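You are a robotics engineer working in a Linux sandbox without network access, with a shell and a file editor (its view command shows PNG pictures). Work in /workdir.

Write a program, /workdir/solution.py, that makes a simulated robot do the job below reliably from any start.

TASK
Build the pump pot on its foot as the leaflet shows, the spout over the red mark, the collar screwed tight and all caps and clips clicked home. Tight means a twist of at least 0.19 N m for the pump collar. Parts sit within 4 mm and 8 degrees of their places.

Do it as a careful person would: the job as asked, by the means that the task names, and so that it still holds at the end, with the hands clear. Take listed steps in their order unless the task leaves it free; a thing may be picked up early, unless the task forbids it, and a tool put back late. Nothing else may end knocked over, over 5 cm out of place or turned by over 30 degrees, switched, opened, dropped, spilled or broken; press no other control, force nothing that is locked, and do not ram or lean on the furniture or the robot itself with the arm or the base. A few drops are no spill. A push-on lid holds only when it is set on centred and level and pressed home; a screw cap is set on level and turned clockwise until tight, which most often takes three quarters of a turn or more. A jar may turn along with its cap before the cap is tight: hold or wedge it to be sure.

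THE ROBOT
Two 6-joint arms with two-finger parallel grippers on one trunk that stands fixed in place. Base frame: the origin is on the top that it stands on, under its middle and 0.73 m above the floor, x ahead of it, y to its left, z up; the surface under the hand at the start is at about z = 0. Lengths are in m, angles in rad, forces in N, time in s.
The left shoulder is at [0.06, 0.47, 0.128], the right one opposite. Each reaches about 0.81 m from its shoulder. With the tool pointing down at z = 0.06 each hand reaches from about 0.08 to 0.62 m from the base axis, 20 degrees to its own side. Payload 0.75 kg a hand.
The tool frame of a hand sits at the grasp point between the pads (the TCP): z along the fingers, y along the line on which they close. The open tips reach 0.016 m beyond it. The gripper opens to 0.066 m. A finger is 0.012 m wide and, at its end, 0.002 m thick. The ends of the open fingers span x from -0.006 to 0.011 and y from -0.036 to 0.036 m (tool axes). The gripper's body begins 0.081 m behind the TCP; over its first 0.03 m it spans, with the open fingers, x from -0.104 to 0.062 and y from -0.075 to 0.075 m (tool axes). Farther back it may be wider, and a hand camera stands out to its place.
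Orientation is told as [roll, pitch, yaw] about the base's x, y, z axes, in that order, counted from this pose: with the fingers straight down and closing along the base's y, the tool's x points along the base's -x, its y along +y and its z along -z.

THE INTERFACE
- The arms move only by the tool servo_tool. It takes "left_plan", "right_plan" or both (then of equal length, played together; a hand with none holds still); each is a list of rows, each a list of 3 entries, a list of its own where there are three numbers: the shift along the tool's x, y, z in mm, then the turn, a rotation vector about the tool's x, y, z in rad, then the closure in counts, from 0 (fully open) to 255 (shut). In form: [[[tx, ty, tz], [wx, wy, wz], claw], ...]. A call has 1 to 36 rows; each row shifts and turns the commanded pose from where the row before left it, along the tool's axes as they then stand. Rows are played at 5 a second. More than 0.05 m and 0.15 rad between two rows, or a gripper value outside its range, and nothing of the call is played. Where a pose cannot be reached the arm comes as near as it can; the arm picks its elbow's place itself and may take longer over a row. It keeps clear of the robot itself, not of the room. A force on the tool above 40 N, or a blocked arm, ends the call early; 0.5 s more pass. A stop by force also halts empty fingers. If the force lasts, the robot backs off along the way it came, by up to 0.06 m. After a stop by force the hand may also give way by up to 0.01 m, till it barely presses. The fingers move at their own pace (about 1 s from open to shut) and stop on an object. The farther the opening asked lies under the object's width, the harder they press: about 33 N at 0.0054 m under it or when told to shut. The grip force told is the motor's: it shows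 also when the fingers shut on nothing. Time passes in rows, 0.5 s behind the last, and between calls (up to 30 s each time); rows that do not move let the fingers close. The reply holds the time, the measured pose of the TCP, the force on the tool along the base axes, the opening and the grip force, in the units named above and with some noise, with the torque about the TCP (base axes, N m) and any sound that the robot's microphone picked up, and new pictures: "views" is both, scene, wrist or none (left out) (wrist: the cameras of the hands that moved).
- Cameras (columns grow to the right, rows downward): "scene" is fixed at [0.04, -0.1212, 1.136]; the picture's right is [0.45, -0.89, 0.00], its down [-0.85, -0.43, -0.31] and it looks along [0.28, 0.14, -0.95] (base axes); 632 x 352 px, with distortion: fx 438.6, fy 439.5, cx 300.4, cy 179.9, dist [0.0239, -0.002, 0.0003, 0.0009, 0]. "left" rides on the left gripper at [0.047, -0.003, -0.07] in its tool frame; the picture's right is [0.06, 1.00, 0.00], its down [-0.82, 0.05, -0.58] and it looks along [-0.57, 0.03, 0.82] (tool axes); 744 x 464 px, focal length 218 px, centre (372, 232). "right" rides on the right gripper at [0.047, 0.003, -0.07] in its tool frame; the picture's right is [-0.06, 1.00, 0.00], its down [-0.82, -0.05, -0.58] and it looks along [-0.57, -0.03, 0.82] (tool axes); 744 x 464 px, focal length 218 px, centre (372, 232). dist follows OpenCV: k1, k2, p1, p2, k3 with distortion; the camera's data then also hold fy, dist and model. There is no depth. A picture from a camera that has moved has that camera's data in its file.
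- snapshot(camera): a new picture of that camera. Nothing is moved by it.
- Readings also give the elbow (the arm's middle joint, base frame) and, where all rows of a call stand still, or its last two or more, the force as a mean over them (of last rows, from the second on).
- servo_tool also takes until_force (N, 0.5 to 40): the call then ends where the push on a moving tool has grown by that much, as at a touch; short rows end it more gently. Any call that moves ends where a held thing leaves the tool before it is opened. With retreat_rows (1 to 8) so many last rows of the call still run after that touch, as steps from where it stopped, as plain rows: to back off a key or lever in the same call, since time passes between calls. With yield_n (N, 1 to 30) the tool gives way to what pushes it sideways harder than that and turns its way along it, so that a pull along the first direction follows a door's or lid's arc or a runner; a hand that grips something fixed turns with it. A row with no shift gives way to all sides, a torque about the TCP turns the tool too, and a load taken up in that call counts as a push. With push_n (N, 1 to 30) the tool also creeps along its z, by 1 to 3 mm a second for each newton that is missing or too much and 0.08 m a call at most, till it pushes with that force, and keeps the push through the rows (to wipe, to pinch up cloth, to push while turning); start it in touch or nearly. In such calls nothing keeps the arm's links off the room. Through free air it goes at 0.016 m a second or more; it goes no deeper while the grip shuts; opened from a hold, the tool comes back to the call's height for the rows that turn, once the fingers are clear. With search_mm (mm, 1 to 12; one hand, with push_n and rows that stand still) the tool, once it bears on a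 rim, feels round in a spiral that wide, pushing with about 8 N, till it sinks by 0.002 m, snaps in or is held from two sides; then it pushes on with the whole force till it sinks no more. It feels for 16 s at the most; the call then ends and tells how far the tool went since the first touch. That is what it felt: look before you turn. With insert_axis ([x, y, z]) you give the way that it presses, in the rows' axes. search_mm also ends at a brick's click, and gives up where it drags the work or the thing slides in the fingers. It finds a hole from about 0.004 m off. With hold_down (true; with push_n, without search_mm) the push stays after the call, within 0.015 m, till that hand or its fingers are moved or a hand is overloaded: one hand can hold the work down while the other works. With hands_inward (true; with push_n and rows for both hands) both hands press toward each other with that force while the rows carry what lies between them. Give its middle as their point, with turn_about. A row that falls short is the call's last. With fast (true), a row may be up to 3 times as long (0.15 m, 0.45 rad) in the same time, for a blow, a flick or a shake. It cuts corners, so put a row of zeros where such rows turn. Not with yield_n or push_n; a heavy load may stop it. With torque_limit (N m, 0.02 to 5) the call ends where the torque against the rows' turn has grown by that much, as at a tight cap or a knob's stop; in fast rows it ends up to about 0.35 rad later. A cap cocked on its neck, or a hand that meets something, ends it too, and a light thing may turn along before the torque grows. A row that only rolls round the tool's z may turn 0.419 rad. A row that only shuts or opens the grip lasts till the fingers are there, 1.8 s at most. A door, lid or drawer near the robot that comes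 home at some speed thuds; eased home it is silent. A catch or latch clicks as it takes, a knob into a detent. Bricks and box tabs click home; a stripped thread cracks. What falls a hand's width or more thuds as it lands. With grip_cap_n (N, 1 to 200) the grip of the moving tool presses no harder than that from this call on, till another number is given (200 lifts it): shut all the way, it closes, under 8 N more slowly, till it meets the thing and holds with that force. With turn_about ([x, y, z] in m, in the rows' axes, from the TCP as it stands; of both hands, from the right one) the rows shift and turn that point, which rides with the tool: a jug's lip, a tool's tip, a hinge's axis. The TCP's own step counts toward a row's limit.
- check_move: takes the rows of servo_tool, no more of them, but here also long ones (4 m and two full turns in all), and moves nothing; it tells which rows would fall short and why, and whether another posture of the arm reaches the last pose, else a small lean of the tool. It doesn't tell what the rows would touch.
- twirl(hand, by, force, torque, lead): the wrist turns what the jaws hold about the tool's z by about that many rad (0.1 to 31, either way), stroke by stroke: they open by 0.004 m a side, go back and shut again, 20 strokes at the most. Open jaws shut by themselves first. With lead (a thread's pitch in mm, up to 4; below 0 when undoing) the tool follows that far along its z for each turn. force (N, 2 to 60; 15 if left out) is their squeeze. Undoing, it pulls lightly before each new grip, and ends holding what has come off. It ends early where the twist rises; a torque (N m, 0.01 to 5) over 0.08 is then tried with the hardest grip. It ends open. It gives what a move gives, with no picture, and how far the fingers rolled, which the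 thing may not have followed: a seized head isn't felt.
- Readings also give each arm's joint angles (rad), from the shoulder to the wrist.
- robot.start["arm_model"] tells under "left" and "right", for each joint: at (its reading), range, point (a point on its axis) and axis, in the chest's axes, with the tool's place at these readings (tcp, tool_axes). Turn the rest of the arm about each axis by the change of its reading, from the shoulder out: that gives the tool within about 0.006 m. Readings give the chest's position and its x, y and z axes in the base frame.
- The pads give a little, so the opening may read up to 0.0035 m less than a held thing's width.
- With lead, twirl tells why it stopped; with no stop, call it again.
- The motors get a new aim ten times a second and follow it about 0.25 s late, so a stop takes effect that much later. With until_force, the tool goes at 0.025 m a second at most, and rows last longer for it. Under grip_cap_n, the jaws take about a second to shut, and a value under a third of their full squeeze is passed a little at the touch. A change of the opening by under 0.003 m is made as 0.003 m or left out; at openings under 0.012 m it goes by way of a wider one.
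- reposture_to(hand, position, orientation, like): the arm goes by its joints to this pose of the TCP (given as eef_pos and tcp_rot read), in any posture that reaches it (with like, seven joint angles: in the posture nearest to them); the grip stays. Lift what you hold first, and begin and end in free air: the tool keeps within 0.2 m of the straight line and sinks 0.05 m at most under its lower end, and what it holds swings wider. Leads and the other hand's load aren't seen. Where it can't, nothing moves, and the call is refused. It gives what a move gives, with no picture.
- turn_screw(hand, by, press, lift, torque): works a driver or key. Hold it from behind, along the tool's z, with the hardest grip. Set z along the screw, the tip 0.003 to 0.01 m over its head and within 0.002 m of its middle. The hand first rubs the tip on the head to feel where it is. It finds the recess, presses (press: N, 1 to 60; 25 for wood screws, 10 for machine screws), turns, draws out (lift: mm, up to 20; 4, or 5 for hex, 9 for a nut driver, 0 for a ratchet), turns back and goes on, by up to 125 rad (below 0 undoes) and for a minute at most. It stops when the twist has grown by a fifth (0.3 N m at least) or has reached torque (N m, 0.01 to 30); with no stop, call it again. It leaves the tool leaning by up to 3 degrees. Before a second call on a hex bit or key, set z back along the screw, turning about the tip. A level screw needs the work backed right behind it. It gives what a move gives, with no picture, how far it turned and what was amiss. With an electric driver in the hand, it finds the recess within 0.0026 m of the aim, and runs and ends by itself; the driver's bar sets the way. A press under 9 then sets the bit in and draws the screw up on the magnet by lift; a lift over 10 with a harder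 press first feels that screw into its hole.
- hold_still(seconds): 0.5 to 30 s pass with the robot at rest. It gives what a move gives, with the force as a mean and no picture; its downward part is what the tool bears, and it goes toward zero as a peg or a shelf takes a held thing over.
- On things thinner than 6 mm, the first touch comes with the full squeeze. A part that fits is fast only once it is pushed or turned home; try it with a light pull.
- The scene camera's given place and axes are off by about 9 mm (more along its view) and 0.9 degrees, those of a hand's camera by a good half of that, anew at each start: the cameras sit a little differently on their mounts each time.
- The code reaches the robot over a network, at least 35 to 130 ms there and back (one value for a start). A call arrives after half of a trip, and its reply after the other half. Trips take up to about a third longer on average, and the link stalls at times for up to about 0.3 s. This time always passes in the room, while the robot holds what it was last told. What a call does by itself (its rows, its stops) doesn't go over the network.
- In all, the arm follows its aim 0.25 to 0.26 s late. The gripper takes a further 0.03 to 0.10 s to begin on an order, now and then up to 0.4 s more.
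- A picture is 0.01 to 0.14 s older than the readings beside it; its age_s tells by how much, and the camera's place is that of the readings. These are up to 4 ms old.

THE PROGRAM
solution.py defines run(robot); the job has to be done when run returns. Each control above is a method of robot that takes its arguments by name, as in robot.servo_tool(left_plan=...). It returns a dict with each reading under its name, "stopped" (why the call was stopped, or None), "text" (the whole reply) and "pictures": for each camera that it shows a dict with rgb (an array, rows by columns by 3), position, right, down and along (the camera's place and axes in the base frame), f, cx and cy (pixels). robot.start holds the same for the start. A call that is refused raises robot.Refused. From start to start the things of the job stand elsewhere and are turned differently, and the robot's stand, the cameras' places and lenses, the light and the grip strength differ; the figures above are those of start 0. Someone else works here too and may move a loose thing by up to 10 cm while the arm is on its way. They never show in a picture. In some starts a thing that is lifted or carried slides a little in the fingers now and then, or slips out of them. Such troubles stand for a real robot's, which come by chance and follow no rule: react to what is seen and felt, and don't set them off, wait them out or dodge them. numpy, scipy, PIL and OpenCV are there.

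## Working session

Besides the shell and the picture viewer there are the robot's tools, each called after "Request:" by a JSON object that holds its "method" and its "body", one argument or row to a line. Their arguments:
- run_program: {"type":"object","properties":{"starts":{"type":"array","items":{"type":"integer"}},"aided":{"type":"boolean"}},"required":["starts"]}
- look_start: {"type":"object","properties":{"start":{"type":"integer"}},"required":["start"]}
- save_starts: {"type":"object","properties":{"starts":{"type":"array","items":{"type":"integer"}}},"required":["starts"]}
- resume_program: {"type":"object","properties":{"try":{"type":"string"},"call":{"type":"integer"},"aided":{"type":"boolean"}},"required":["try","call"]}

Start 0 reads:
clock: 0.0
left_eef_pos: [0.3578, 0.217, 0.2097]
left_tcp_rot: [0.007, 0.011, 0.0]
left_force: [-0.5, 0.7, -0.7]
left_ft_torque: [0.0, 0.02, 0.0]
left_width: 0.0659
left_gripper_force: 0.1
left_joint angles: [0.703, 0.115, 0.0, 1.489, 0.002, 1.55, 0.703]
left_elbow: [0.131, 0.4099, 0.419]
right_eef_pos: [0.3343, -0.117, 0.2417]
right_tcp_rot: [-0.009, 0.009, 0.0]
right_force: [-1.0, -0.2, -0.1]
right_ft_torque: [0.03, 0.02, -0.04]
right_width: 0.0659
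right_gripper_force: 0.0
right_joint angles: [0.909, 0.33, 0.0, 1.077, 0.002, 1.747, 0.909]
right_elbow: [0.1539, -0.3491, 0.393]
chest position: [-0.0001, 0.0, 0.128]
chest axes: [[1.0, 0.0004, 0.0], [-0.0004, 1.0, 0.0], [0.0, 0.0, 1.0]]
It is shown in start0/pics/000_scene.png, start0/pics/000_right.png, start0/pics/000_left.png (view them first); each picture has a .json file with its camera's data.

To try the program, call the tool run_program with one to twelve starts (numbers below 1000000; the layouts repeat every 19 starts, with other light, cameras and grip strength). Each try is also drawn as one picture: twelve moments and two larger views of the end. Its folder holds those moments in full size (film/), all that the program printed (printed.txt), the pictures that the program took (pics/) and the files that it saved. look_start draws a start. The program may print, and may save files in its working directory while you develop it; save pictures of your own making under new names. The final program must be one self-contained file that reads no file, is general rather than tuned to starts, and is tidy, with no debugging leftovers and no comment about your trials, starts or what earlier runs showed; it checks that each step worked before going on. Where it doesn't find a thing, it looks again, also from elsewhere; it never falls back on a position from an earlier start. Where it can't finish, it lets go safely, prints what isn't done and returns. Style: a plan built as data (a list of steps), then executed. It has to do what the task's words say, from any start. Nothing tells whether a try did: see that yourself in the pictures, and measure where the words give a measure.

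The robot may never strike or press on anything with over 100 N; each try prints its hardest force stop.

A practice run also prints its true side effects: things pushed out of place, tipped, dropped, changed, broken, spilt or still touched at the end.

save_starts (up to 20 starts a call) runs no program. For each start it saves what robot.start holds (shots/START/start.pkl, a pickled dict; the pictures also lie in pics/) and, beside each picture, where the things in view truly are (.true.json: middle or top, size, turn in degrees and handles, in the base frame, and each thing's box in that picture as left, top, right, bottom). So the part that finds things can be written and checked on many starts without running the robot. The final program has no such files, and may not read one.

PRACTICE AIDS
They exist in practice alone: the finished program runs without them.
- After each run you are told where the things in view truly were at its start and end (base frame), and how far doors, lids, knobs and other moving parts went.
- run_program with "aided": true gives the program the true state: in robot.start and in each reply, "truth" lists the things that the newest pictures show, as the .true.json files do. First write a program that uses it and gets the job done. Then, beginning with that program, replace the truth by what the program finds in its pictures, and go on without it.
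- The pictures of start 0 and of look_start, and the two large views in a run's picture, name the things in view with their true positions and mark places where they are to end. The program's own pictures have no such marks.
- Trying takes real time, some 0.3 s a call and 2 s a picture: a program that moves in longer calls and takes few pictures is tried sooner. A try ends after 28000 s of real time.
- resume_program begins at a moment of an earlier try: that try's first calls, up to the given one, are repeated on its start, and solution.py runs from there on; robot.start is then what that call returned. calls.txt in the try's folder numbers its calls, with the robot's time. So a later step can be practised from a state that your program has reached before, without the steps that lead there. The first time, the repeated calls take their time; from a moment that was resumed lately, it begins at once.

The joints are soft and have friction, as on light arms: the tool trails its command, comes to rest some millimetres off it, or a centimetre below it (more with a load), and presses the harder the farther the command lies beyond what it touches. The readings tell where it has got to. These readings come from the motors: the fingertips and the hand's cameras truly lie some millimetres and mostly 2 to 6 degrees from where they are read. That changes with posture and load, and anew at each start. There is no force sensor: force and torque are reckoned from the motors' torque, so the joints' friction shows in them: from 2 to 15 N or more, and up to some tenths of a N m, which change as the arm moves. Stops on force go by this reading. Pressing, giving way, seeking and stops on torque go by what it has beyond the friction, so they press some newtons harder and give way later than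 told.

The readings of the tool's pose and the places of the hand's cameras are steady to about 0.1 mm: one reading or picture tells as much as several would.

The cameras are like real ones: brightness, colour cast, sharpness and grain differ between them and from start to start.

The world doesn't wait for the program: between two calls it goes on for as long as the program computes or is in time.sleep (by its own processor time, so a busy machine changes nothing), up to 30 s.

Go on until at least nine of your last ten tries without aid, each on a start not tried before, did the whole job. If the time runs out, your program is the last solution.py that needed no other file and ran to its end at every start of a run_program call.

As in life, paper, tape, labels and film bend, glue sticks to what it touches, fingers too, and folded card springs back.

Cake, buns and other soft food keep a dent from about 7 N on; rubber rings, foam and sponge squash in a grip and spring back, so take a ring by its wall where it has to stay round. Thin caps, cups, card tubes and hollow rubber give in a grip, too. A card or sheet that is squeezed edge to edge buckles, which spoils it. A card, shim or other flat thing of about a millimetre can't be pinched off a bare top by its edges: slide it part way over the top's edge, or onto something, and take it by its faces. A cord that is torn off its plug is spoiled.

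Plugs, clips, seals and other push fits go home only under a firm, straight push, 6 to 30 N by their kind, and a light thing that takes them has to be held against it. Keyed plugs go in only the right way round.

```bash
cd /workdir; ls -laR . | head -50; cat start0/pics/*.json; nproc; free -g; python3 -c "import cv2, scipy, numpy; print(cv2.__version__, scipy.__version__, numpy.__version__)"
```

```text
.:
total 16
drwxr-xr-x  4 agent agent 4096 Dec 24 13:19 .
drwxr-xr-x 22 root  root  4096 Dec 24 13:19 ..
drwxr-xr-x  2 agent agent 4096 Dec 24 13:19 pics
drwxr-xr-x  3 agent agent 4096 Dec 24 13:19 start0

./pics:
total 8
drwxr-xr-x 2 agent agent 4096 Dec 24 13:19 .
drwxr-xr-x 4 agent agent 4096 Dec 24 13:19 ..

./start0:
total 12
drwxr-xr-x 3 agent agent 4096 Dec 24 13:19 .
drwxr-xr-x 4 agent agent 4096 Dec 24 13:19 ..
drwxr-xr-x 2 agent agent 4096 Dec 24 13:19 pics

./start0/pics:
total 1248
drwxr-xr-x 2 agent agent   4096 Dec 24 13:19 .
drwxr-xr-x 3 agent agent   4096 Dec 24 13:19 ..
-rw-r--r-- 1 agent agent    198 Jan  1  1970 000_left.json
-rw-r--r-- 1 agent agent 489616 Jan  1  1970 000_left.png
-rw-r--r-- 1 agent agent    201 Jan  1  1970 000_right.json
-rw-r--r-- 1 agent agent 392206 Jan  1  1970 000_right.png
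-rw-r--r-- 1 agent agent    272 Jan  1  1970 000_scene.json
-rw-r--r-- 1 agent agent 372529 Jan  1  1970 000_scene.png
{"position": [0.3111, 0.2145, 0.2796], "right": [-0.0602, 0.9981, 0.0069], "down": [0.8216, 0.0455, 0.5682], "along": [0.5669, 0.0398, -0.8229], "f": 217.9, "cx": 372.0, "cy": 232.0, "age_s": 0.081}{"position": [0.2871, -0.1143, 0.3125], "right": [0.0604, 0.9982, -0.0102], "down": [0.8206, -0.0438, 0.5698], "along": [0.5684, -0.0427, -0.8217], "f": 217.9, "cx": 372.0, "cy": 232.0, "age_s": 0.072}{"position": [0.04, -0.1212, 1.136], "right": [0.4485, -0.8938, 0.0], "down": [-0.8491, -0.426, -0.3124], "along": [0.2792, 0.1401, -0.9499], "f": 438.6, "cx": 300.4, "cy": 179.9, "fy": 439.5, "dist": [0.0239, -0.002, 0.0003, 0.0009, 0], "model": "radial", "age_s": 0.087}2
               total        used        free      shared  buff/cache   available
Mem:               3           0           3           0           0           3
Swap:              0           0           0
4.12.0 1.16.1 2.3.5
```

View /workdir/start0/pics/000_scene.png

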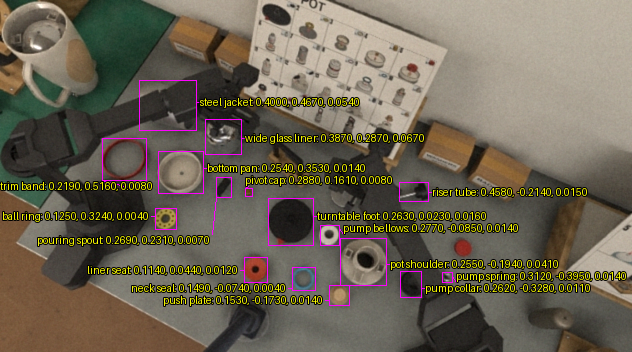

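View /workdir/start0/pics/000_right.png

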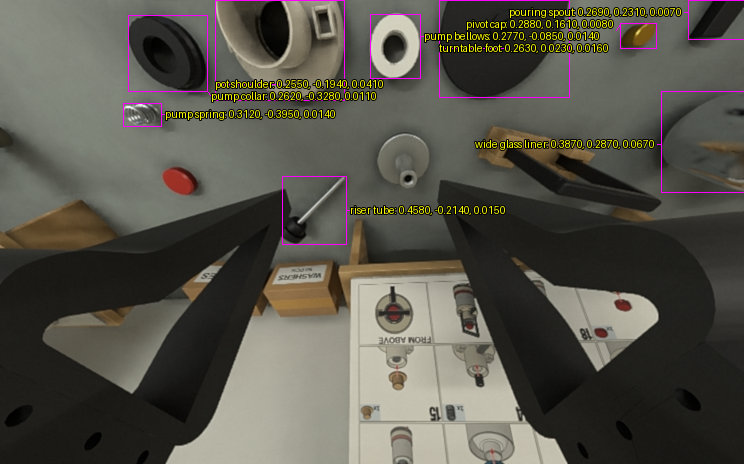

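View /workdir/start0/pics/000_left.png

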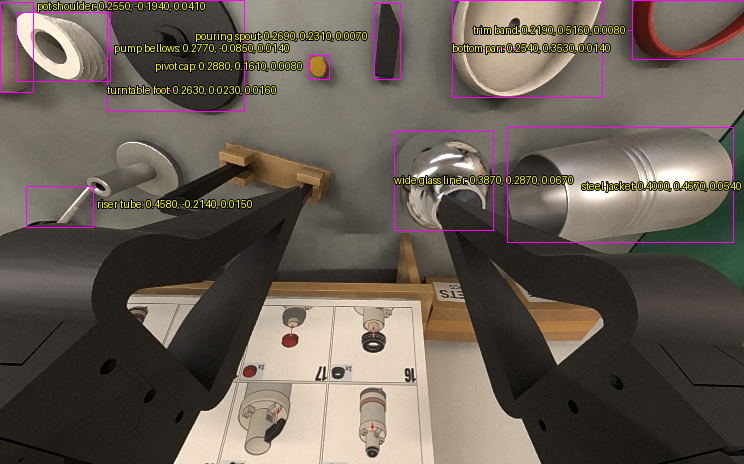

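Request:
{"method": "save_starts", "body": {
  "starts": [0,1,2,3,4,5,6,7,8,9,10,11,12,13,14,15,16,17,18]
}}

```text
shots/0: start.pkl, pics/000_scene.true.json, pics/000_right.true.json, pics/000_left.true.json
shots/1: start.pkl, pics/000_scene.true.json, pics/000_right.true.json, pics/000_left.true.json
shots/2: start.pkl, pics/000_scene.true.json, pics/000_right.true.json, pics/000_left.true.json
shots/3: start.pkl, pics/000_scene.true.json, pics/000_right.true.json, pics/000_left.true.json
shots/4: start.pkl, pics/000_scene.true.json, pics/000_right.true.json, pics/000_left.true.json
shots/5: start.pkl, pics/000_scene.true.json, pics/000_right.true.json, pics/000_left.true.json
shots/6: start.pkl, pics/000_scene.true.json, pics/000_right.true.json, pics/000_left.true.json
shots/7: start.pkl, pics/000_scene.true.json, pics/000_right.true.json, pics/000_left.true.json
shots/8: start.pkl, pics/000_scene.true.json, pics/000_right.true.json, pics/000_left.true.json
shots/9: start.pkl, pics/000_scene.true.json, pics/000_right.true.json, pics/000_left.true.json
shots/10: start.pkl, pics/000_scene.true.json, pics/000_right.true.json, pics/000_left.true.json
shots/11: start.pkl, pics/000_scene.true.json, pics/000_right.true.json, pics/000_left.true.json
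shots/12: start.pkl, pics/000_scene.true.json, pics/000_right.true.json, pics/000_left.true.json
shots/13: start.pkl, pics/000_scene.true.json, pics/000_right.true.json, pics/000_left.true.json
shots/14: start.pkl, pics/000_scene.true.json, pics/000_right.true.json, pics/000_left.true.json
shots/15: start.pkl, pics/000_scene.true.json, pics/000_right.true.json, pics/000_left.true.json
shots/16: start.pkl, pics/000_scene.true.json, pics/000_right.true.json, pics/000_left.true.json
shots/17: start.pkl, pics/000_scene.true.json, pics/000_right.true.json, pics/000_left.true.json
shots/18: start.pkl, pics/000_scene.true.json, pics/000_right.true.json, pics/000_left.true.json
```

Request:
{"method": "look_start", "body": {
  "start": 1
}}

```text
clock: 0.0
left_eef_pos: [0.3612, 0.2103, 0.2098]
left_tcp_rot: [0.007, 0.007, 0.0]
left_force: [0.2, 0.0, 0.2]
left_ft_torque: [0.01, -0.01, -0.02]
left_width: 0.0659
left_gripper_force: 0.0
left_joint angles: [0.712, 0.138, 0.0, 1.459, 0.0, 1.557, 0.71]
left_elbow: [0.1359, 0.4051, 0.417]
right_eef_pos: [0.3404, -0.0962, 0.2093]
right_tcp_rot: [-0.01, 0.009, 0.002]
right_force: [0.1, 0.9, -1.1]
right_ft_torque: [-0.01, 0.0, 0.02]
right_width: 0.0659
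right_gripper_force: 0.0
right_joint angles: [0.927, 0.398, 0.0, 1.082, 0.002, 1.676, 0.923]
right_elbow: [0.163, -0.3329, 0.382]
chest position: [0.0001, 0.0002, 0.128]
chest axes: [[1.0, 0.0004, 0.0], [-0.0004, 1.0, 0.0], [0.0, 0.0, 1.0]]
pictures: runs/002_start1/pics/000_scene.png, runs/002_start1/pics/000_right.png, runs/002_start1/pics/000_left.png
```

```bash
cd /workdir; ls shots/0 shots/0/pics; cat shots/0/pics/000_scene.true.json; echo; python3 -c "
import pickle
d=pickle.load(open('shots/0/start.pkl','rb'))
for k,v in d.items():
    if k=='pictures':
        for kk,vv in v.items(): print(kk,{a:(b if a!='rgb' else b.shape) for a,b in vv.items()})
    else: print(k,v)
"
```

```text
shots/0:
pics
start.pkl

shots/0/pics:
000_left.json
000_left.png
000_left.true.json
000_right.json
000_right.png
000_right.true.json
000_scene.json
000_scene.png
000_scene.true.json
{"time_s": 0.0, "things": [{"name": "turntable foot", "centre": [0.263, 0.023, 0.016], "size": [0.12, 0.132, 0.032], "yaw": -89.0, "tilt": 0, "foot_top_z": [0.0, 0.032], "box": [268, 198, 313, 245]}, {"name": "ball ring", "centre": [0.125, 0.324, 0.004], "size": [0.056, 0.056, 0.008], "yaw": 134.0, "tilt": 0, "foot_top_z": [0.0, 0.008], "box": [155, 208, 176, 229]}, {"name": "bottom pan", "centre": [0.254, 0.353, 0.014], "size": [0.117, 0.117, 0.028], "yaw": -90.0, "tilt": 0, "foot_top_z": [0.0, 0.028], "box": [158, 151, 203, 193]}, {"name": "liner seat", "centre": [0.114, 0.044, 0.012], "size": [0.058, 0.058, 0.023], "yaw": -155.0, "tilt": 0, "foot_top_z": [0.0, 0.023], "box": [244, 257, 267, 282]}, {"name": "wide glass liner", "centre": [0.387, 0.287, 0.067], "size": [0.088, 0.088, 0.134], "yaw": -78.0, "tilt": 0, "foot_top_z": [0.0, 0.134], "box": [205, 119, 241, 154]}, {"name": "trim band", "centre":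 [0.219, 0.516, 0.008], "size": [0.117, 0.117, 0.016], "yaw": -18.0, "tilt": 0, "foot_top_z": [0.0, 0.016], "box": [102, 138, 146, 180]}, {"name": "neck seal", "centre": [0.149, -0.074, 0.004], "size": [0.056, 0.056, 0.008], "yaw": -174.0, "tilt": 0, "foot_top_z": [0.0, 0.008], "box": [292, 267, 315, 290]}, {"name": "riser tube", "centre": [0.458, -0.214, 0.015], "size": [0.047, 0.047, 0.134], "yaw": 38.0, "tilt": 81, "foot_top_z": [-0.02, 0.049], "box": [399, 182, 428, 201]}, {"name": "pump bellows", "centre": [0.277, -0.085, 0.014], "size": [0.049, 0.049, 0.028], "yaw": 172.0, "tilt": 0, "foot_top_z": [0.0, 0.028], "box": [320, 225, 339, 245]}, {"name": "pump spring", "centre": [0.312, -0.395, 0.014], "size": [0.022, 0.022, 0.027], "yaw": -89.0, "tilt": 0, "foot_top_z": [0.0, 0.027], "box": [442, 272, 452, 282]}, {"name": "push plate", "centre": [0.153, -0.173, 0.014], "size": [0.049, 0.049, 0.028], "yaw": -179.0, "tilt": 0, "foot_top_z": [0.0, 0.028], "box": [329, 285, 349, 305]}, {"name": "pivot cap", "centre": [0.288, 0.161, 0.008], "size": [0.018, 0.018, 0.016], "yaw": 64.0, "tilt": 0, "foot_top_z": [0.0, 0.016], "box": [245, 188, 252, 196]}, {"name": "steel jacket", "centre": [0.4, 0.467, 0.054], "size": [0.108, 0.108, 0.13], "yaw": -97.0, "tilt": 90, "foot_top_z": [0.0, 0.108], "box": [139, 80, 196, 130]}, {"name": "pot shoulder", "centre": [0.255, -0.194, 0.041], "size": [0.117, 0.117, 0.082], "yaw": -88.0, "tilt": 0, "foot_top_z": [0.0, 0.082], "box": [340, 238, 386, 285]}, {"name": "pouring spout", "centre": [0.269, 0.231, 0.007], "size": [0.014, 0.054, 0.02], "yaw": -138.0, "tilt": 90, "foot_top_z": [0.0, 0.014], "box": [216, 177, 231, 197]}, {"name": "pump collar", "centre": [0.262, -0.328, 0.011], "size": [0.065, 0.065, 0.022], "yaw": -74.0, "tilt": 0, "foot_top_z":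 [0.0, 0.022], "box": [400, 271, 421, 297]}]}
stopped None
text clock: 0.0
left_eef_pos: [0.3578, 0.217, 0.2097]
left_tcp_rot: [0.007, 0.011, 0.0]
left_force: [-0.5, 0.7, -0.7]
left_ft_torque: [0.0, 0.02, 0.0]
left_width: 0.0659
left_gripper_force: 0.1
left_joint angles: [0.703, 0.115, 0.0, 1.489, 0.002, 1.55, 0.703]
left_elbow: [0.131, 0.4099, 0.419]
right_eef_pos: [0.3343, -0.117, 0.2417]
right_tcp_rot: [-0.009, 0.009, 0.0]
right_force: [-1.0, -0.2, -0.1]
right_ft_torque: [0.03, 0.02, -0.04]
right_width: 0.0659
right_gripper_force: 0.0
right_joint angles: [0.909, 0.33, 0.0, 1.077, 0.002, 1.747, 0.909]
right_elbow: [0.1539, -0.3491, 0.393]
chest position: [-0.0001, 0.0, 0.128]
chest axes: [[1.0, 0.0004, 0.0], [-0.0004, 1.0, 0.0], [0.0, 0.0, 1.0]]
clock 0.0
left_eef_pos [0.3578, 0.217, 0.2097]
left_tcp_rot [0.007, 0.011, 0.0]
left_force [-0.5, 0.7, -0.7]
left_ft_torque [0.0, 0.02, 0.0]
left_width 0.0659
left_gripper_force 0.1
left_joint angles [0.703, 0.115, 0.0, 1.489, 0.002, 1.55, 0.703]
left_elbow [0.131, 0.4099, 0.419]
right_eef_pos [0.3343, -0.117, 0.2417]
right_tcp_rot [-0.009, 0.009, 0.0]
right_force [-1.0, -0.2, -0.1]
right_ft_torque [0.03, 0.02, -0.04]
right_width 0.0659
right_gripper_force 0.0
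right_joint angles [0.909, 0.33, 0.0, 1.077, 0.002, 1.747, 0.909]
right_elbow [0.1539, -0.3491, 0.393]
chest position [-0.0001, 0.0, 0.128]
chest axes [[1.0, 0.0004, 0.0], [-0.0004, 1.0, 0.0], [0.0, 0.0, 1.0]]
scene {'position': array([ 0.04  , -0.1212,  1.136 ]), 'right': array([ 0.4485, -0.8938,  0.    ]), 'down': array([-0.8491, -0.426 , -0.3124]), 'along': array([ 0.2792,  0.1401, -0.9499]), 'f': 438.6, 'cx': 300.4, 'cy': 179.9, 'fy': 439.5, 'dist': array([ 0.0239, -0.002 ,  0.0003,  0.0009,  0.    ]), 'model': 'radial', 'age_s': 0.087, 'rgb': (352, 632, 3)}
right {'position': array([ 0.2871, -0.1143,  0.3125]), 'right': array([ 0.0604,  0.9982, -0.0102]), 'down': array([ 0.8206, -0.0438,  0.5698]), 'along': array([ 0.5684, -0.0427, -0.8217]), 'f': 217.9, 'cx': 372.0, 'cy': 232.0, 'age_s': 0.072, 'rgb': (464, 744, 3)}
left {'position': array([0.3111, 0.2145, 0.2796]), 'right': array([-0.0602,  0.9981,  0.0069]), 'down': array([0.8216, 0.0455, 0.5682]), 'along': array([ 0.5669,  0.0398, -0.8229]), 'f': 217.9, 'cx': 372.0, 'cy': 232.0, 'age_s': 0.081, 'rgb': (464, 744, 3)}
arm_model {'left': {'at': [0.70354, 0.11467, 0.0, 1.48894, 0.00175, 1.5502, 0.70302], 'range': [[-3.05433, 3.05433], [-1.81514, 1.22173], [0.0, 0.0], [0.03491, 3.10669], [-3.05433, 3.05433], [-1.8326, 2.19911], [-3.05433, 3.05433]], 'point': [[0.06, 0.47, -0.048], [0.06, 0.47, 0.0], [0.06, 0.47, 0.0], [0.1313, 0.4095, 0.2913], [0.2837, 0.2802, 0.2847], [0.3599, 0.2155, 0.2814], [0.3588, 0.2162, 0.1767]], 'axis': [[0.0, 0.0, -1.0], [0.647, 0.7625, 0.0], [0.0, 0.0, 0.0], [0.647, 0.7625, 0.0], [-0.7621, 0.6466, 0.0327], [0.6469, 0.7625, -0.0017], [0.0104, -0.0066, 0.9999]], 'slides': [False, False, False, False, False, False, False], 'tcp': [0.3579, 0.2169, 0.0817], 'tool_axes': [[-1.0, -0.0003, 0.0096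], [-0.0003, 1.0, 0.0066], [-0.0096, 0.0066, -0.9999]]}, 'right': {'at': [0.91001, 0.32987, 0.0, 1.07739, 0.00122, 1.74725, 0.90967], 'range': [[-3.05433, 3.05433], [-1.81514, 1.22173], [0.0, 0.0], [0.03491, 3.10669], [-3.05433, 3.05433], [-1.8326, 2.19911], [-3.05433, 3.05433]], 'point': [[0.06, -0.47, -0.048], [0.06, -0.47, 0.0], [0.06, -0.47, 0.0], [0.1542, -0.3488, 0.2646], [0.2753, -0.193, 0.2971], [0.3359, -0.1151, 0.3134], [0.3349, -0.1161, 0.2087]], 'axis': [[0.0, 0.0, 1.0], [-0.7895, 0.6138, 0.0], [0.0, 0.0, 0.0], [-0.7895, 0.6138, 0.0], [0.6056, 0.779, 0.1628], [-0.7896, 0.6136, 0.0013], [-0.009, -0.0095, -0.9999]], 'slides': [False, False, False, False, False, False, False], 'tcp': [0.3342, -0.117, 0.1137], 'tool_axes': [[-1.0, 0.0004, 0.0082], [0.0003, 1.0, -0.0095], [-0.0082, -0.0095, -0.9999]]}}
```

View /workdir/runs/002_start1/pics/000_scene.png

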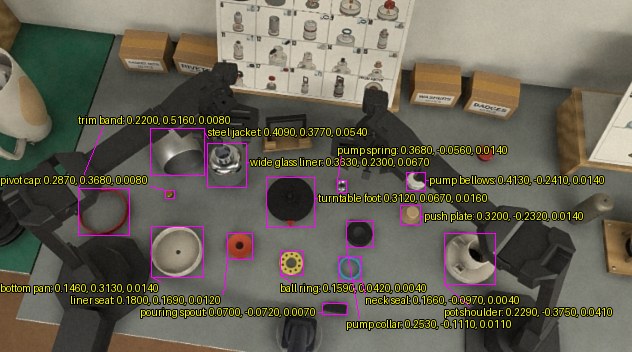

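```bash
cd /workdir; mkdir -p v; python3 -c "
import pickle,cv2,json,glob
import numpy as np
for s in (0,1,2,3):
    d=pickle.load(open(f'shots/{s}/start.pkl','rb'))
    im=d['pictures']['scene']['rgb'] if 'pictures' in d else d['scene']['rgb']
    cv2.imwrite(f'v/s{s}.png',cv2.resize(im[...,::-1],None,fx=3,fy=3,interpolation=cv2.INTER_CUBIC))
print(d.keys())
T={}
for s in range(19):
    for c in ('scene','left','right'):
        for t in json.load(open(f'shots/{s}/pics/000_{c}.true.json'))['things']:
            T.setdefault(t['name'],{})[s]=t
for n,v in T.items():
    print(n,len(v))
    for s,t in sorted(v.items()):
        print('   ',s,t['centre'],t['size'],t['yaw'],t['tilt'],t['foot_top_z'],{k:x for k,x in t.items() if k not in ('name','centre','size','yaw','tilt','foot_top_z','box')} or '')
" > v/all.txt; grep -v '^   ' v/all.txt; wc v/all.txt; head -125 v/all.txt
```

```text
dict_keys(['stopped', 'text', 'clock', 'left_eef_pos', 'left_tcp_rot', 'left_force', 'left_ft_torque', 'left_width', 'left_gripper_force', 'left_joint angles', 'left_elbow', 'right_eef_pos', 'right_tcp_rot', 'right_force', 'right_ft_torque', 'right_width', 'right_gripper_force', 'right_joint angles', 'right_elbow', 'chest position', 'chest axes', 'pictures', 'arm_model'])
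turntable foot 19
ball ring 19
bottom pan 19
liner seat 19
wide glass liner 19
trim band 19
neck seal 19
riser tube 19
pump bellows 19
pump spring 19
push plate 19
pivot cap 19
steel jacket 19
pot shoulder 19
pouring spout 19
pump collar 19
  321  3420 22728 v/all.txt
dict_keys(['stopped', 'text', 'clock', 'left_eef_pos', 'left_tcp_rot', 'left_force', 'left_ft_torque', 'left_width', 'left_gripper_force', 'left_joint angles', 'left_elbow', 'right_eef_pos', 'right_tcp_rot', 'right_force', 'right_ft_torque', 'right_width', 'right_gripper_force', 'right_joint angles', 'right_elbow', 'chest position', 'chest axes', 'pictures', 'arm_model'])
turntable foot 19
    0 [0.263, 0.023, 0.016] [0.12, 0.132, 0.032] -89.0 0 [0.0, 0.032] 
    1 [0.312, 0.067, 0.016] [0.12, 0.132, 0.032] -81.0 0 [0.0, 0.032] 
    2 [0.253, 0.091, 0.016] [0.12, 0.132, 0.032] -14.0 0 [0.0, 0.032] 
    3 [0.345, 0.061, 0.016] [0.12, 0.132, 0.032] -87.0 0 [0.0, 0.032] 
    4 [0.306, 0.064, 0.016] [0.12, 0.132, 0.032] -171.0 0 [0.0, 0.032] 
    5 [0.309, 0.025, 0.016] [0.12, 0.132, 0.032] -92.0 0 [0.0, 0.032] 
    6 [0.317, 0.06, 0.016] [0.12, 0.132, 0.032] -90.0 0 [0.0, 0.032] 
    7 [0.344, 0.195, 0.016] [0.12, 0.132, 0.032] 76.0 0 [0.0, 0.032] 
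    8 [0.349, -0.029, 0.016] [0.12, 0.132, 0.032] -1.0 0 [0.0, 0.032] 
    9 [0.295, 0.113, 0.016] [0.12, 0.132, 0.032] -93.0 0 [0.0, 0.032] 
    10 [0.316, 0.006, 0.016] [0.12, 0.132, 0.032] -88.0 0 [0.0, 0.032] 
    11 [0.343, -0.028, 0.016] [0.12, 0.132, 0.032] -77.0 0 [0.0, 0.032] 
    12 [0.331, 0.076, 0.016] [0.12, 0.132, 0.032] -174.0 0 [0.0, 0.032] 
    13 [0.248, -0.066, 0.016] [0.12, 0.132, 0.032] -68.0 0 [0.0, 0.032] 
    14 [0.324, 0.069, 0.016] [0.12, 0.132, 0.032] -83.0 0 [0.0, 0.032] 
    15 [0.278, -0.044, 0.016] [0.12, 0.132, 0.032] 90.0 0 [0.0, 0.032] 
    16 [0.298, 0.02, 0.016] [0.12, 0.132, 0.032] 169.0 0 [0.0, 0.032] 
    17 [0.315, -0.057, 0.016] [0.12, 0.132, 0.032] 100.0 0 [0.0, 0.032] 
    18 [0.294, -0.033, 0.016] [0.12, 0.132, 0.032] -102.0 0 [0.0, 0.032] 
ball ring 19
    0 [0.125, 0.324, 0.004] [0.056, 0.056, 0.008] 134.0 0 [0.0, 0.008] 
    1 [0.159, 0.042, 0.004] [0.056, 0.056, 0.008] 76.0 0 [0.0, 0.008] 
    2 [0.096, 0.085, 0.004] [0.056, 0.056, 0.008] -63.0 0 [0.0, 0.008] 
    3 [0.132, -0.036, 0.004] [0.056, 0.056, 0.008] -100.0 0 [0.0, 0.008] 
    4 [0.27, 0.192, 0.004] [0.056, 0.056, 0.008] -87.0 0 [0.0, 0.008] 
    5 [0.22, 0.17, 0.004] [0.056, 0.056, 0.008] 3.0 0 [0.0, 0.008] 
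    6 [0.137, 0.059, 0.004] [0.056, 0.056, 0.008] -48.0 0 [0.0, 0.008] 
    7 [0.161, 0.215, 0.004] [0.056, 0.056, 0.008] 123.0 0 [0.0, 0.008] 
    8 [0.204, 0.101, 0.004] [0.056, 0.056, 0.008] -93.0 0 [0.0, 0.008] 
    9 [0.222, 0.235, 0.004] [0.056, 0.056, 0.008] 62.0 0 [0.0, 0.008] 
    10 [0.13, -0.043, 0.004] [0.056, 0.056, 0.008] 58.0 0 [0.0, 0.008] 
    11 [0.192, -0.006, 0.004] [0.056, 0.056, 0.008] 68.0 0 [0.0, 0.008] 
    12 [0.29, 0.2, 0.004] [0.056, 0.056, 0.008] 106.0 0 [0.0, 0.008] 
    13 [0.304, 0.241, 0.004] [0.056, 0.056, 0.008] 172.0 0 [0.0, 0.008] 
    14 [0.095, 0.191, 0.004] [0.056, 0.056, 0.008] 130.0 0 [0.0, 0.008] 
    15 [0.27, 0.104, 0.004] [0.056, 0.056, 0.008] -156.0 0 [0.0, 0.008] 
    16 [0.154, 0.065, 0.004] [0.056, 0.056, 0.008] 102.0 0 [0.0, 0.008] 
    17 [0.159, 0.035, 0.004] [0.056, 0.056, 0.008] 73.0 0 [0.0, 0.008] 
    18 [0.143, 0.182, 0.004] [0.056, 0.056, 0.008] 4.0 0 [0.0, 0.008] 
bottom pan 19
    0 [0.254, 0.353, 0.014] [0.117, 0.117, 0.028] -90.0 0 [0.0, 0.028] 
    1 [0.146, 0.313, 0.014] [0.117, 0.117, 0.028] 157.0 0 [0.0, 0.028] 
    2 [0.222, 0.259, 0.014] [0.117, 0.117, 0.028] -98.0 0 [0.0, 0.028] 
    3 [0.199, 0.188, 0.014] [0.117, 0.117, 0.028] -2.0 0 [0.0, 0.028] 
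    4 [0.096, 0.285, 0.014] [0.117, 0.117, 0.028] -43.0 0 [0.0, 0.028] 
    5 [0.169, 0.311, 0.014] [0.117, 0.117, 0.028] 89.0 0 [0.0, 0.028] 
    6 [0.293, 0.31, 0.014] [0.117, 0.117, 0.028] -90.0 0 [0.0, 0.028] 
    7 [0.292, 0.386, 0.014] [0.117, 0.117, 0.028] 93.0 0 [0.0, 0.028] 
    8 [0.221, 0.222, 0.014] [0.117, 0.117, 0.028] -98.0 0 [0.0, 0.028] 
    9 [0.243, 0.36, 0.014] [0.117, 0.117, 0.028] -90.0 0 [0.0, 0.028] 
    10 [0.293, 0.26, 0.014] [0.117, 0.117, 0.028] -90.0 0 [0.0, 0.028] 
    11 [0.259, 0.173, 0.014] [0.117, 0.117, 0.028] -83.0 0 [0.0, 0.028] 
    12 [0.196, 0.317, 0.014] [0.117, 0.117, 0.028] -176.0 0 [0.0, 0.028] 
    13 [0.272, 0.105, 0.014] [0.117, 0.117, 0.028] -77.0 0 [0.0, 0.028] 
    14 [0.286, 0.313, 0.014] [0.117, 0.117, 0.028] -90.0 0 [0.0, 0.028] 
    15 [0.289, 0.235, 0.014] [0.117, 0.117, 0.028] -89.0 0 [0.0, 0.028] 
    16 [0.099, 0.201, 0.014] [0.117, 0.117, 0.028] 94.0 0 [0.0, 0.028] 
    17 [0.214, 0.293, 0.014] [0.117, 0.117, 0.028] -81.0 0 [0.0, 0.028] 
    18 [0.469, 0.099, 0.014] [0.117, 0.117, 0.028] -179.0 0 [0.0, 0.028] 
liner seat 19
    0 [0.114, 0.044, 0.012] [0.058, 0.058, 0.023] -155.0 0 [0.0, 0.023] 
    1 [0.18, 0.169, 0.012] [0.058, 0.058, 0.023] -67.0 0 [0.0, 0.023] 
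    2 [0.032, 0.206, 0.012] [0.058, 0.058, 0.023] 31.0 0 [0.0, 0.023] 
    3 [0.215, 0.059, 0.012] [0.058, 0.058, 0.023] -136.0 0 [0.0, 0.023] 
    4 [0.493, 0.198, 0.012] [0.058, 0.058, 0.023] -4.0 0 [0.0, 0.023] 
    5 [0.401, 0.351, 0.012] [0.058, 0.058, 0.023] -81.0 0 [0.0, 0.023] 
    6 [0.302, 0.195, 0.012] [0.058, 0.058, 0.023] 154.0 0 [0.0, 0.023] 
    7 [0.477, 0.298, 0.012] [0.058, 0.058, 0.023] -1.0 0 [0.0, 0.023] 
    8 [0.4, 0.093, 0.012] [0.058, 0.058, 0.023] -89.0 0 [0.0, 0.023] 
    9 [0.408, 0.242, 0.012] [0.058, 0.058, 0.023] -93.0 0 [0.0, 0.023] 
    10 [0.31, 0.127, 0.012] [0.058, 0.058, 0.023] -47.0 0 [0.0, 0.023] 
    11 [0.505, 0.155, 0.012] [0.058, 0.058, 0.023] 1.0 0 [0.0, 0.023] 
    12 [0.404, 0.2, 0.012] [0.058, 0.058, 0.023] -104.0 0 [0.0, 0.023] 
    13 [0.457, 0.118, 0.012] [0.058, 0.058, 0.023] 154.0 0 [0.0, 0.023] 
    14 [0.284, 0.195, 0.012] [0.058, 0.058, 0.023] -35.0 0 [0.0, 0.023] 
    15 [0.12, 0.241, 0.012] [0.058, 0.058, 0.023] -122.0 0 [0.0, 0.023] 
    16 [0.211, 0.163, 0.012] [0.058, 0.058, 0.023] -178.0 0 [0.0, 0.023] 
    17 [0.171, 0.127, 0.012] [0.058, 0.058, 0.023] -143.0 0 [0.0, 0.023] 
    18 [0.324, 0.118, 0.012] [0.058, 0.058, 0.023] 42.0 0 [0.0, 0.023] 
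wide glass liner 19
    0 [0.387, 0.287, 0.067] [0.088, 0.088, 0.134] -78.0 0 [0.0, 0.134] 
    1 [0.363, 0.23, 0.067] [0.088, 0.088, 0.134] 179.0 0 [0.0, 0.134] 
    2 [0.381, 0.257, 0.067] [0.088, 0.088, 0.134] -98.0 0 [0.0, 0.134] 
    3 [0.446, 0.241, 0.067] [0.088, 0.088, 0.134] 134.0 0 [0.0, 0.134] 
    4 [0.469, 0.305, 0.067] [0.088, 0.088, 0.134] 161.0 0 [0.0, 0.134] 
    5 [0.421, 0.222, 0.067] [0.088, 0.088, 0.134] 96.0 0 [0.0, 0.134] 
    6 [0.456, 0.262, 0.067] [0.088, 0.088, 0.134] -13.0 0 [0.0, 0.134] 
    7 [0.455, 0.433, 0.067] [0.088, 0.088, 0.134] 147.0 0 [0.0, 0.134] 
    8 [0.439, 0.211, 0.067] [0.088, 0.088, 0.134] -81.0 0 [0.0, 0.134] 
    9 [0.388, 0.351, 0.067] [0.088, 0.088, 0.134] -81.0 0 [0.0, 0.134] 
    10 [0.447, 0.231, 0.067] [0.088, 0.088, 0.134] -120.0 0 [0.0, 0.134] 
    11 [0.398, 0.245, 0.067] [0.088, 0.088, 0.134] -94.0 0 [0.0, 0.134] 
    12 [0.447, 0.304, 0.067] [0.088, 0.088, 0.134] 84.0 0 [0.0, 0.134] 
    13 [0.432, 0.247, 0.067] [0.088, 0.088, 0.134] -90.0 0 [0.0, 0.134] 
    14 [0.47, 0.298, 0.067] [0.088, 0.088, 0.134] -85.0 0 [0.0, 0.134] 
    15 [0.433, 0.215, 0.067] [0.088, 0.088, 0.134] -2.0 0 [0.0, 0.134] 
    16 [0.389, 0.255, 0.067] [0.088, 0.088, 0.134] 142.0 0 [0.0, 0.134] 
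    17 [0.452, 0.263, 0.067] [0.088, 0.088, 0.134] 88.0 0 [0.0, 0.134] 
    18 [0.453, 0.222, 0.067] [0.088, 0.088, 0.134] -91.0 0 [0.0, 0.134] 
trim band 19
    0 [0.219, 0.516, 0.008] [0.117, 0.117, 0.016] -18.0 0 [0.0, 0.016] 
    1 [0.22, 0.516, 0.008] [0.117, 0.117, 0.016] 157.0 0 [0.0, 0.016] 
    2 [0.254, 0.464, 0.008] [0.117, 0.117, 0.016] -134.0 0 [0.0, 0.016] 
    3 [0.264, 0.556, 0.008] [0.117, 0.117, 0.016] 96.0 0 [0.0, 0.016] 
    4 [0.281, 0.494, 0.008] [0.117, 0.117, 0.016] -92.0 0 [0.0, 0.016] 
    5 [0.234, 0.492, 0.008] [0.117, 0.117, 0.016] -71.0 0 [0.0, 0.016] 
    6 [0.263, 0.457, 0.008] [0.117, 0.117, 0.016] 180.0 0 [0.0, 0.016] 
    7 [0.139, 0.631, 0.008] [0.117, 0.117, 0.016] 74.0 0 [0.0, 0.016] 
    8 [0.247, 0.42, 0.008] [0.117, 0.117, 0.016] -77.0 0 [0.0, 0.016] 
    9 [0.228, 0.528, 0.008] [0.117, 0.117, 0.016] -117.0 0 [0.0, 0.016] 
    10 [0.284, 0.422, 0.008] [0.117, 0.117, 0.016] -105.0 0 [0.0, 0.016] 
    11 [0.225, 0.385, 0.008] [0.117, 0.117, 0.016] -92.0 0 [0.0, 0.016] 
    12 [0.282, 0.488, 0.008] [0.117, 0.117, 0.016] -139.0 0 [0.0, 0.016] 
    13 [0.345, 0.422, 0.008] [0.117, 0.117, 0.016] 90.0 0 [0.0, 0.016] 
    14 [0.262, 0.502, 0.008] [0.117, 0.117, 0.016] -25.0 0 [0.0, 0.016] 
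    15 [0.256, 0.39, 0.008] [0.117, 0.117, 0.016] 85.0 0 [0.0, 0.016] 
    16 [0.206, 0.488, 0.008] [0.117, 0.117, 0.016] -98.0 0 [0.0, 0.016] 
    17 [0.307, 0.465, 0.008] [0.117, 0.117, 0.016] -102.0 0 [0.0, 0.016] 
    18 [0.222, 0.419, 0.008] [0.117, 0.117, 0.016] 143.0 0 [0.0, 0.016] 
neck seal 19
    0 [0.149, -0.074, 0.004] [0.056, 0.056, 0.008] -174.0 0 [0.0, 0.008] 
    1 [0.166, -0.097, 0.004] [0.056, 0.056, 0.008] -69.0 0 [0.0, 0.008] 
    2 [0.463, -0.248, 0.004] [0.056, 0.056, 0.008] -78.0 0 [0.0, 0.008] 
```

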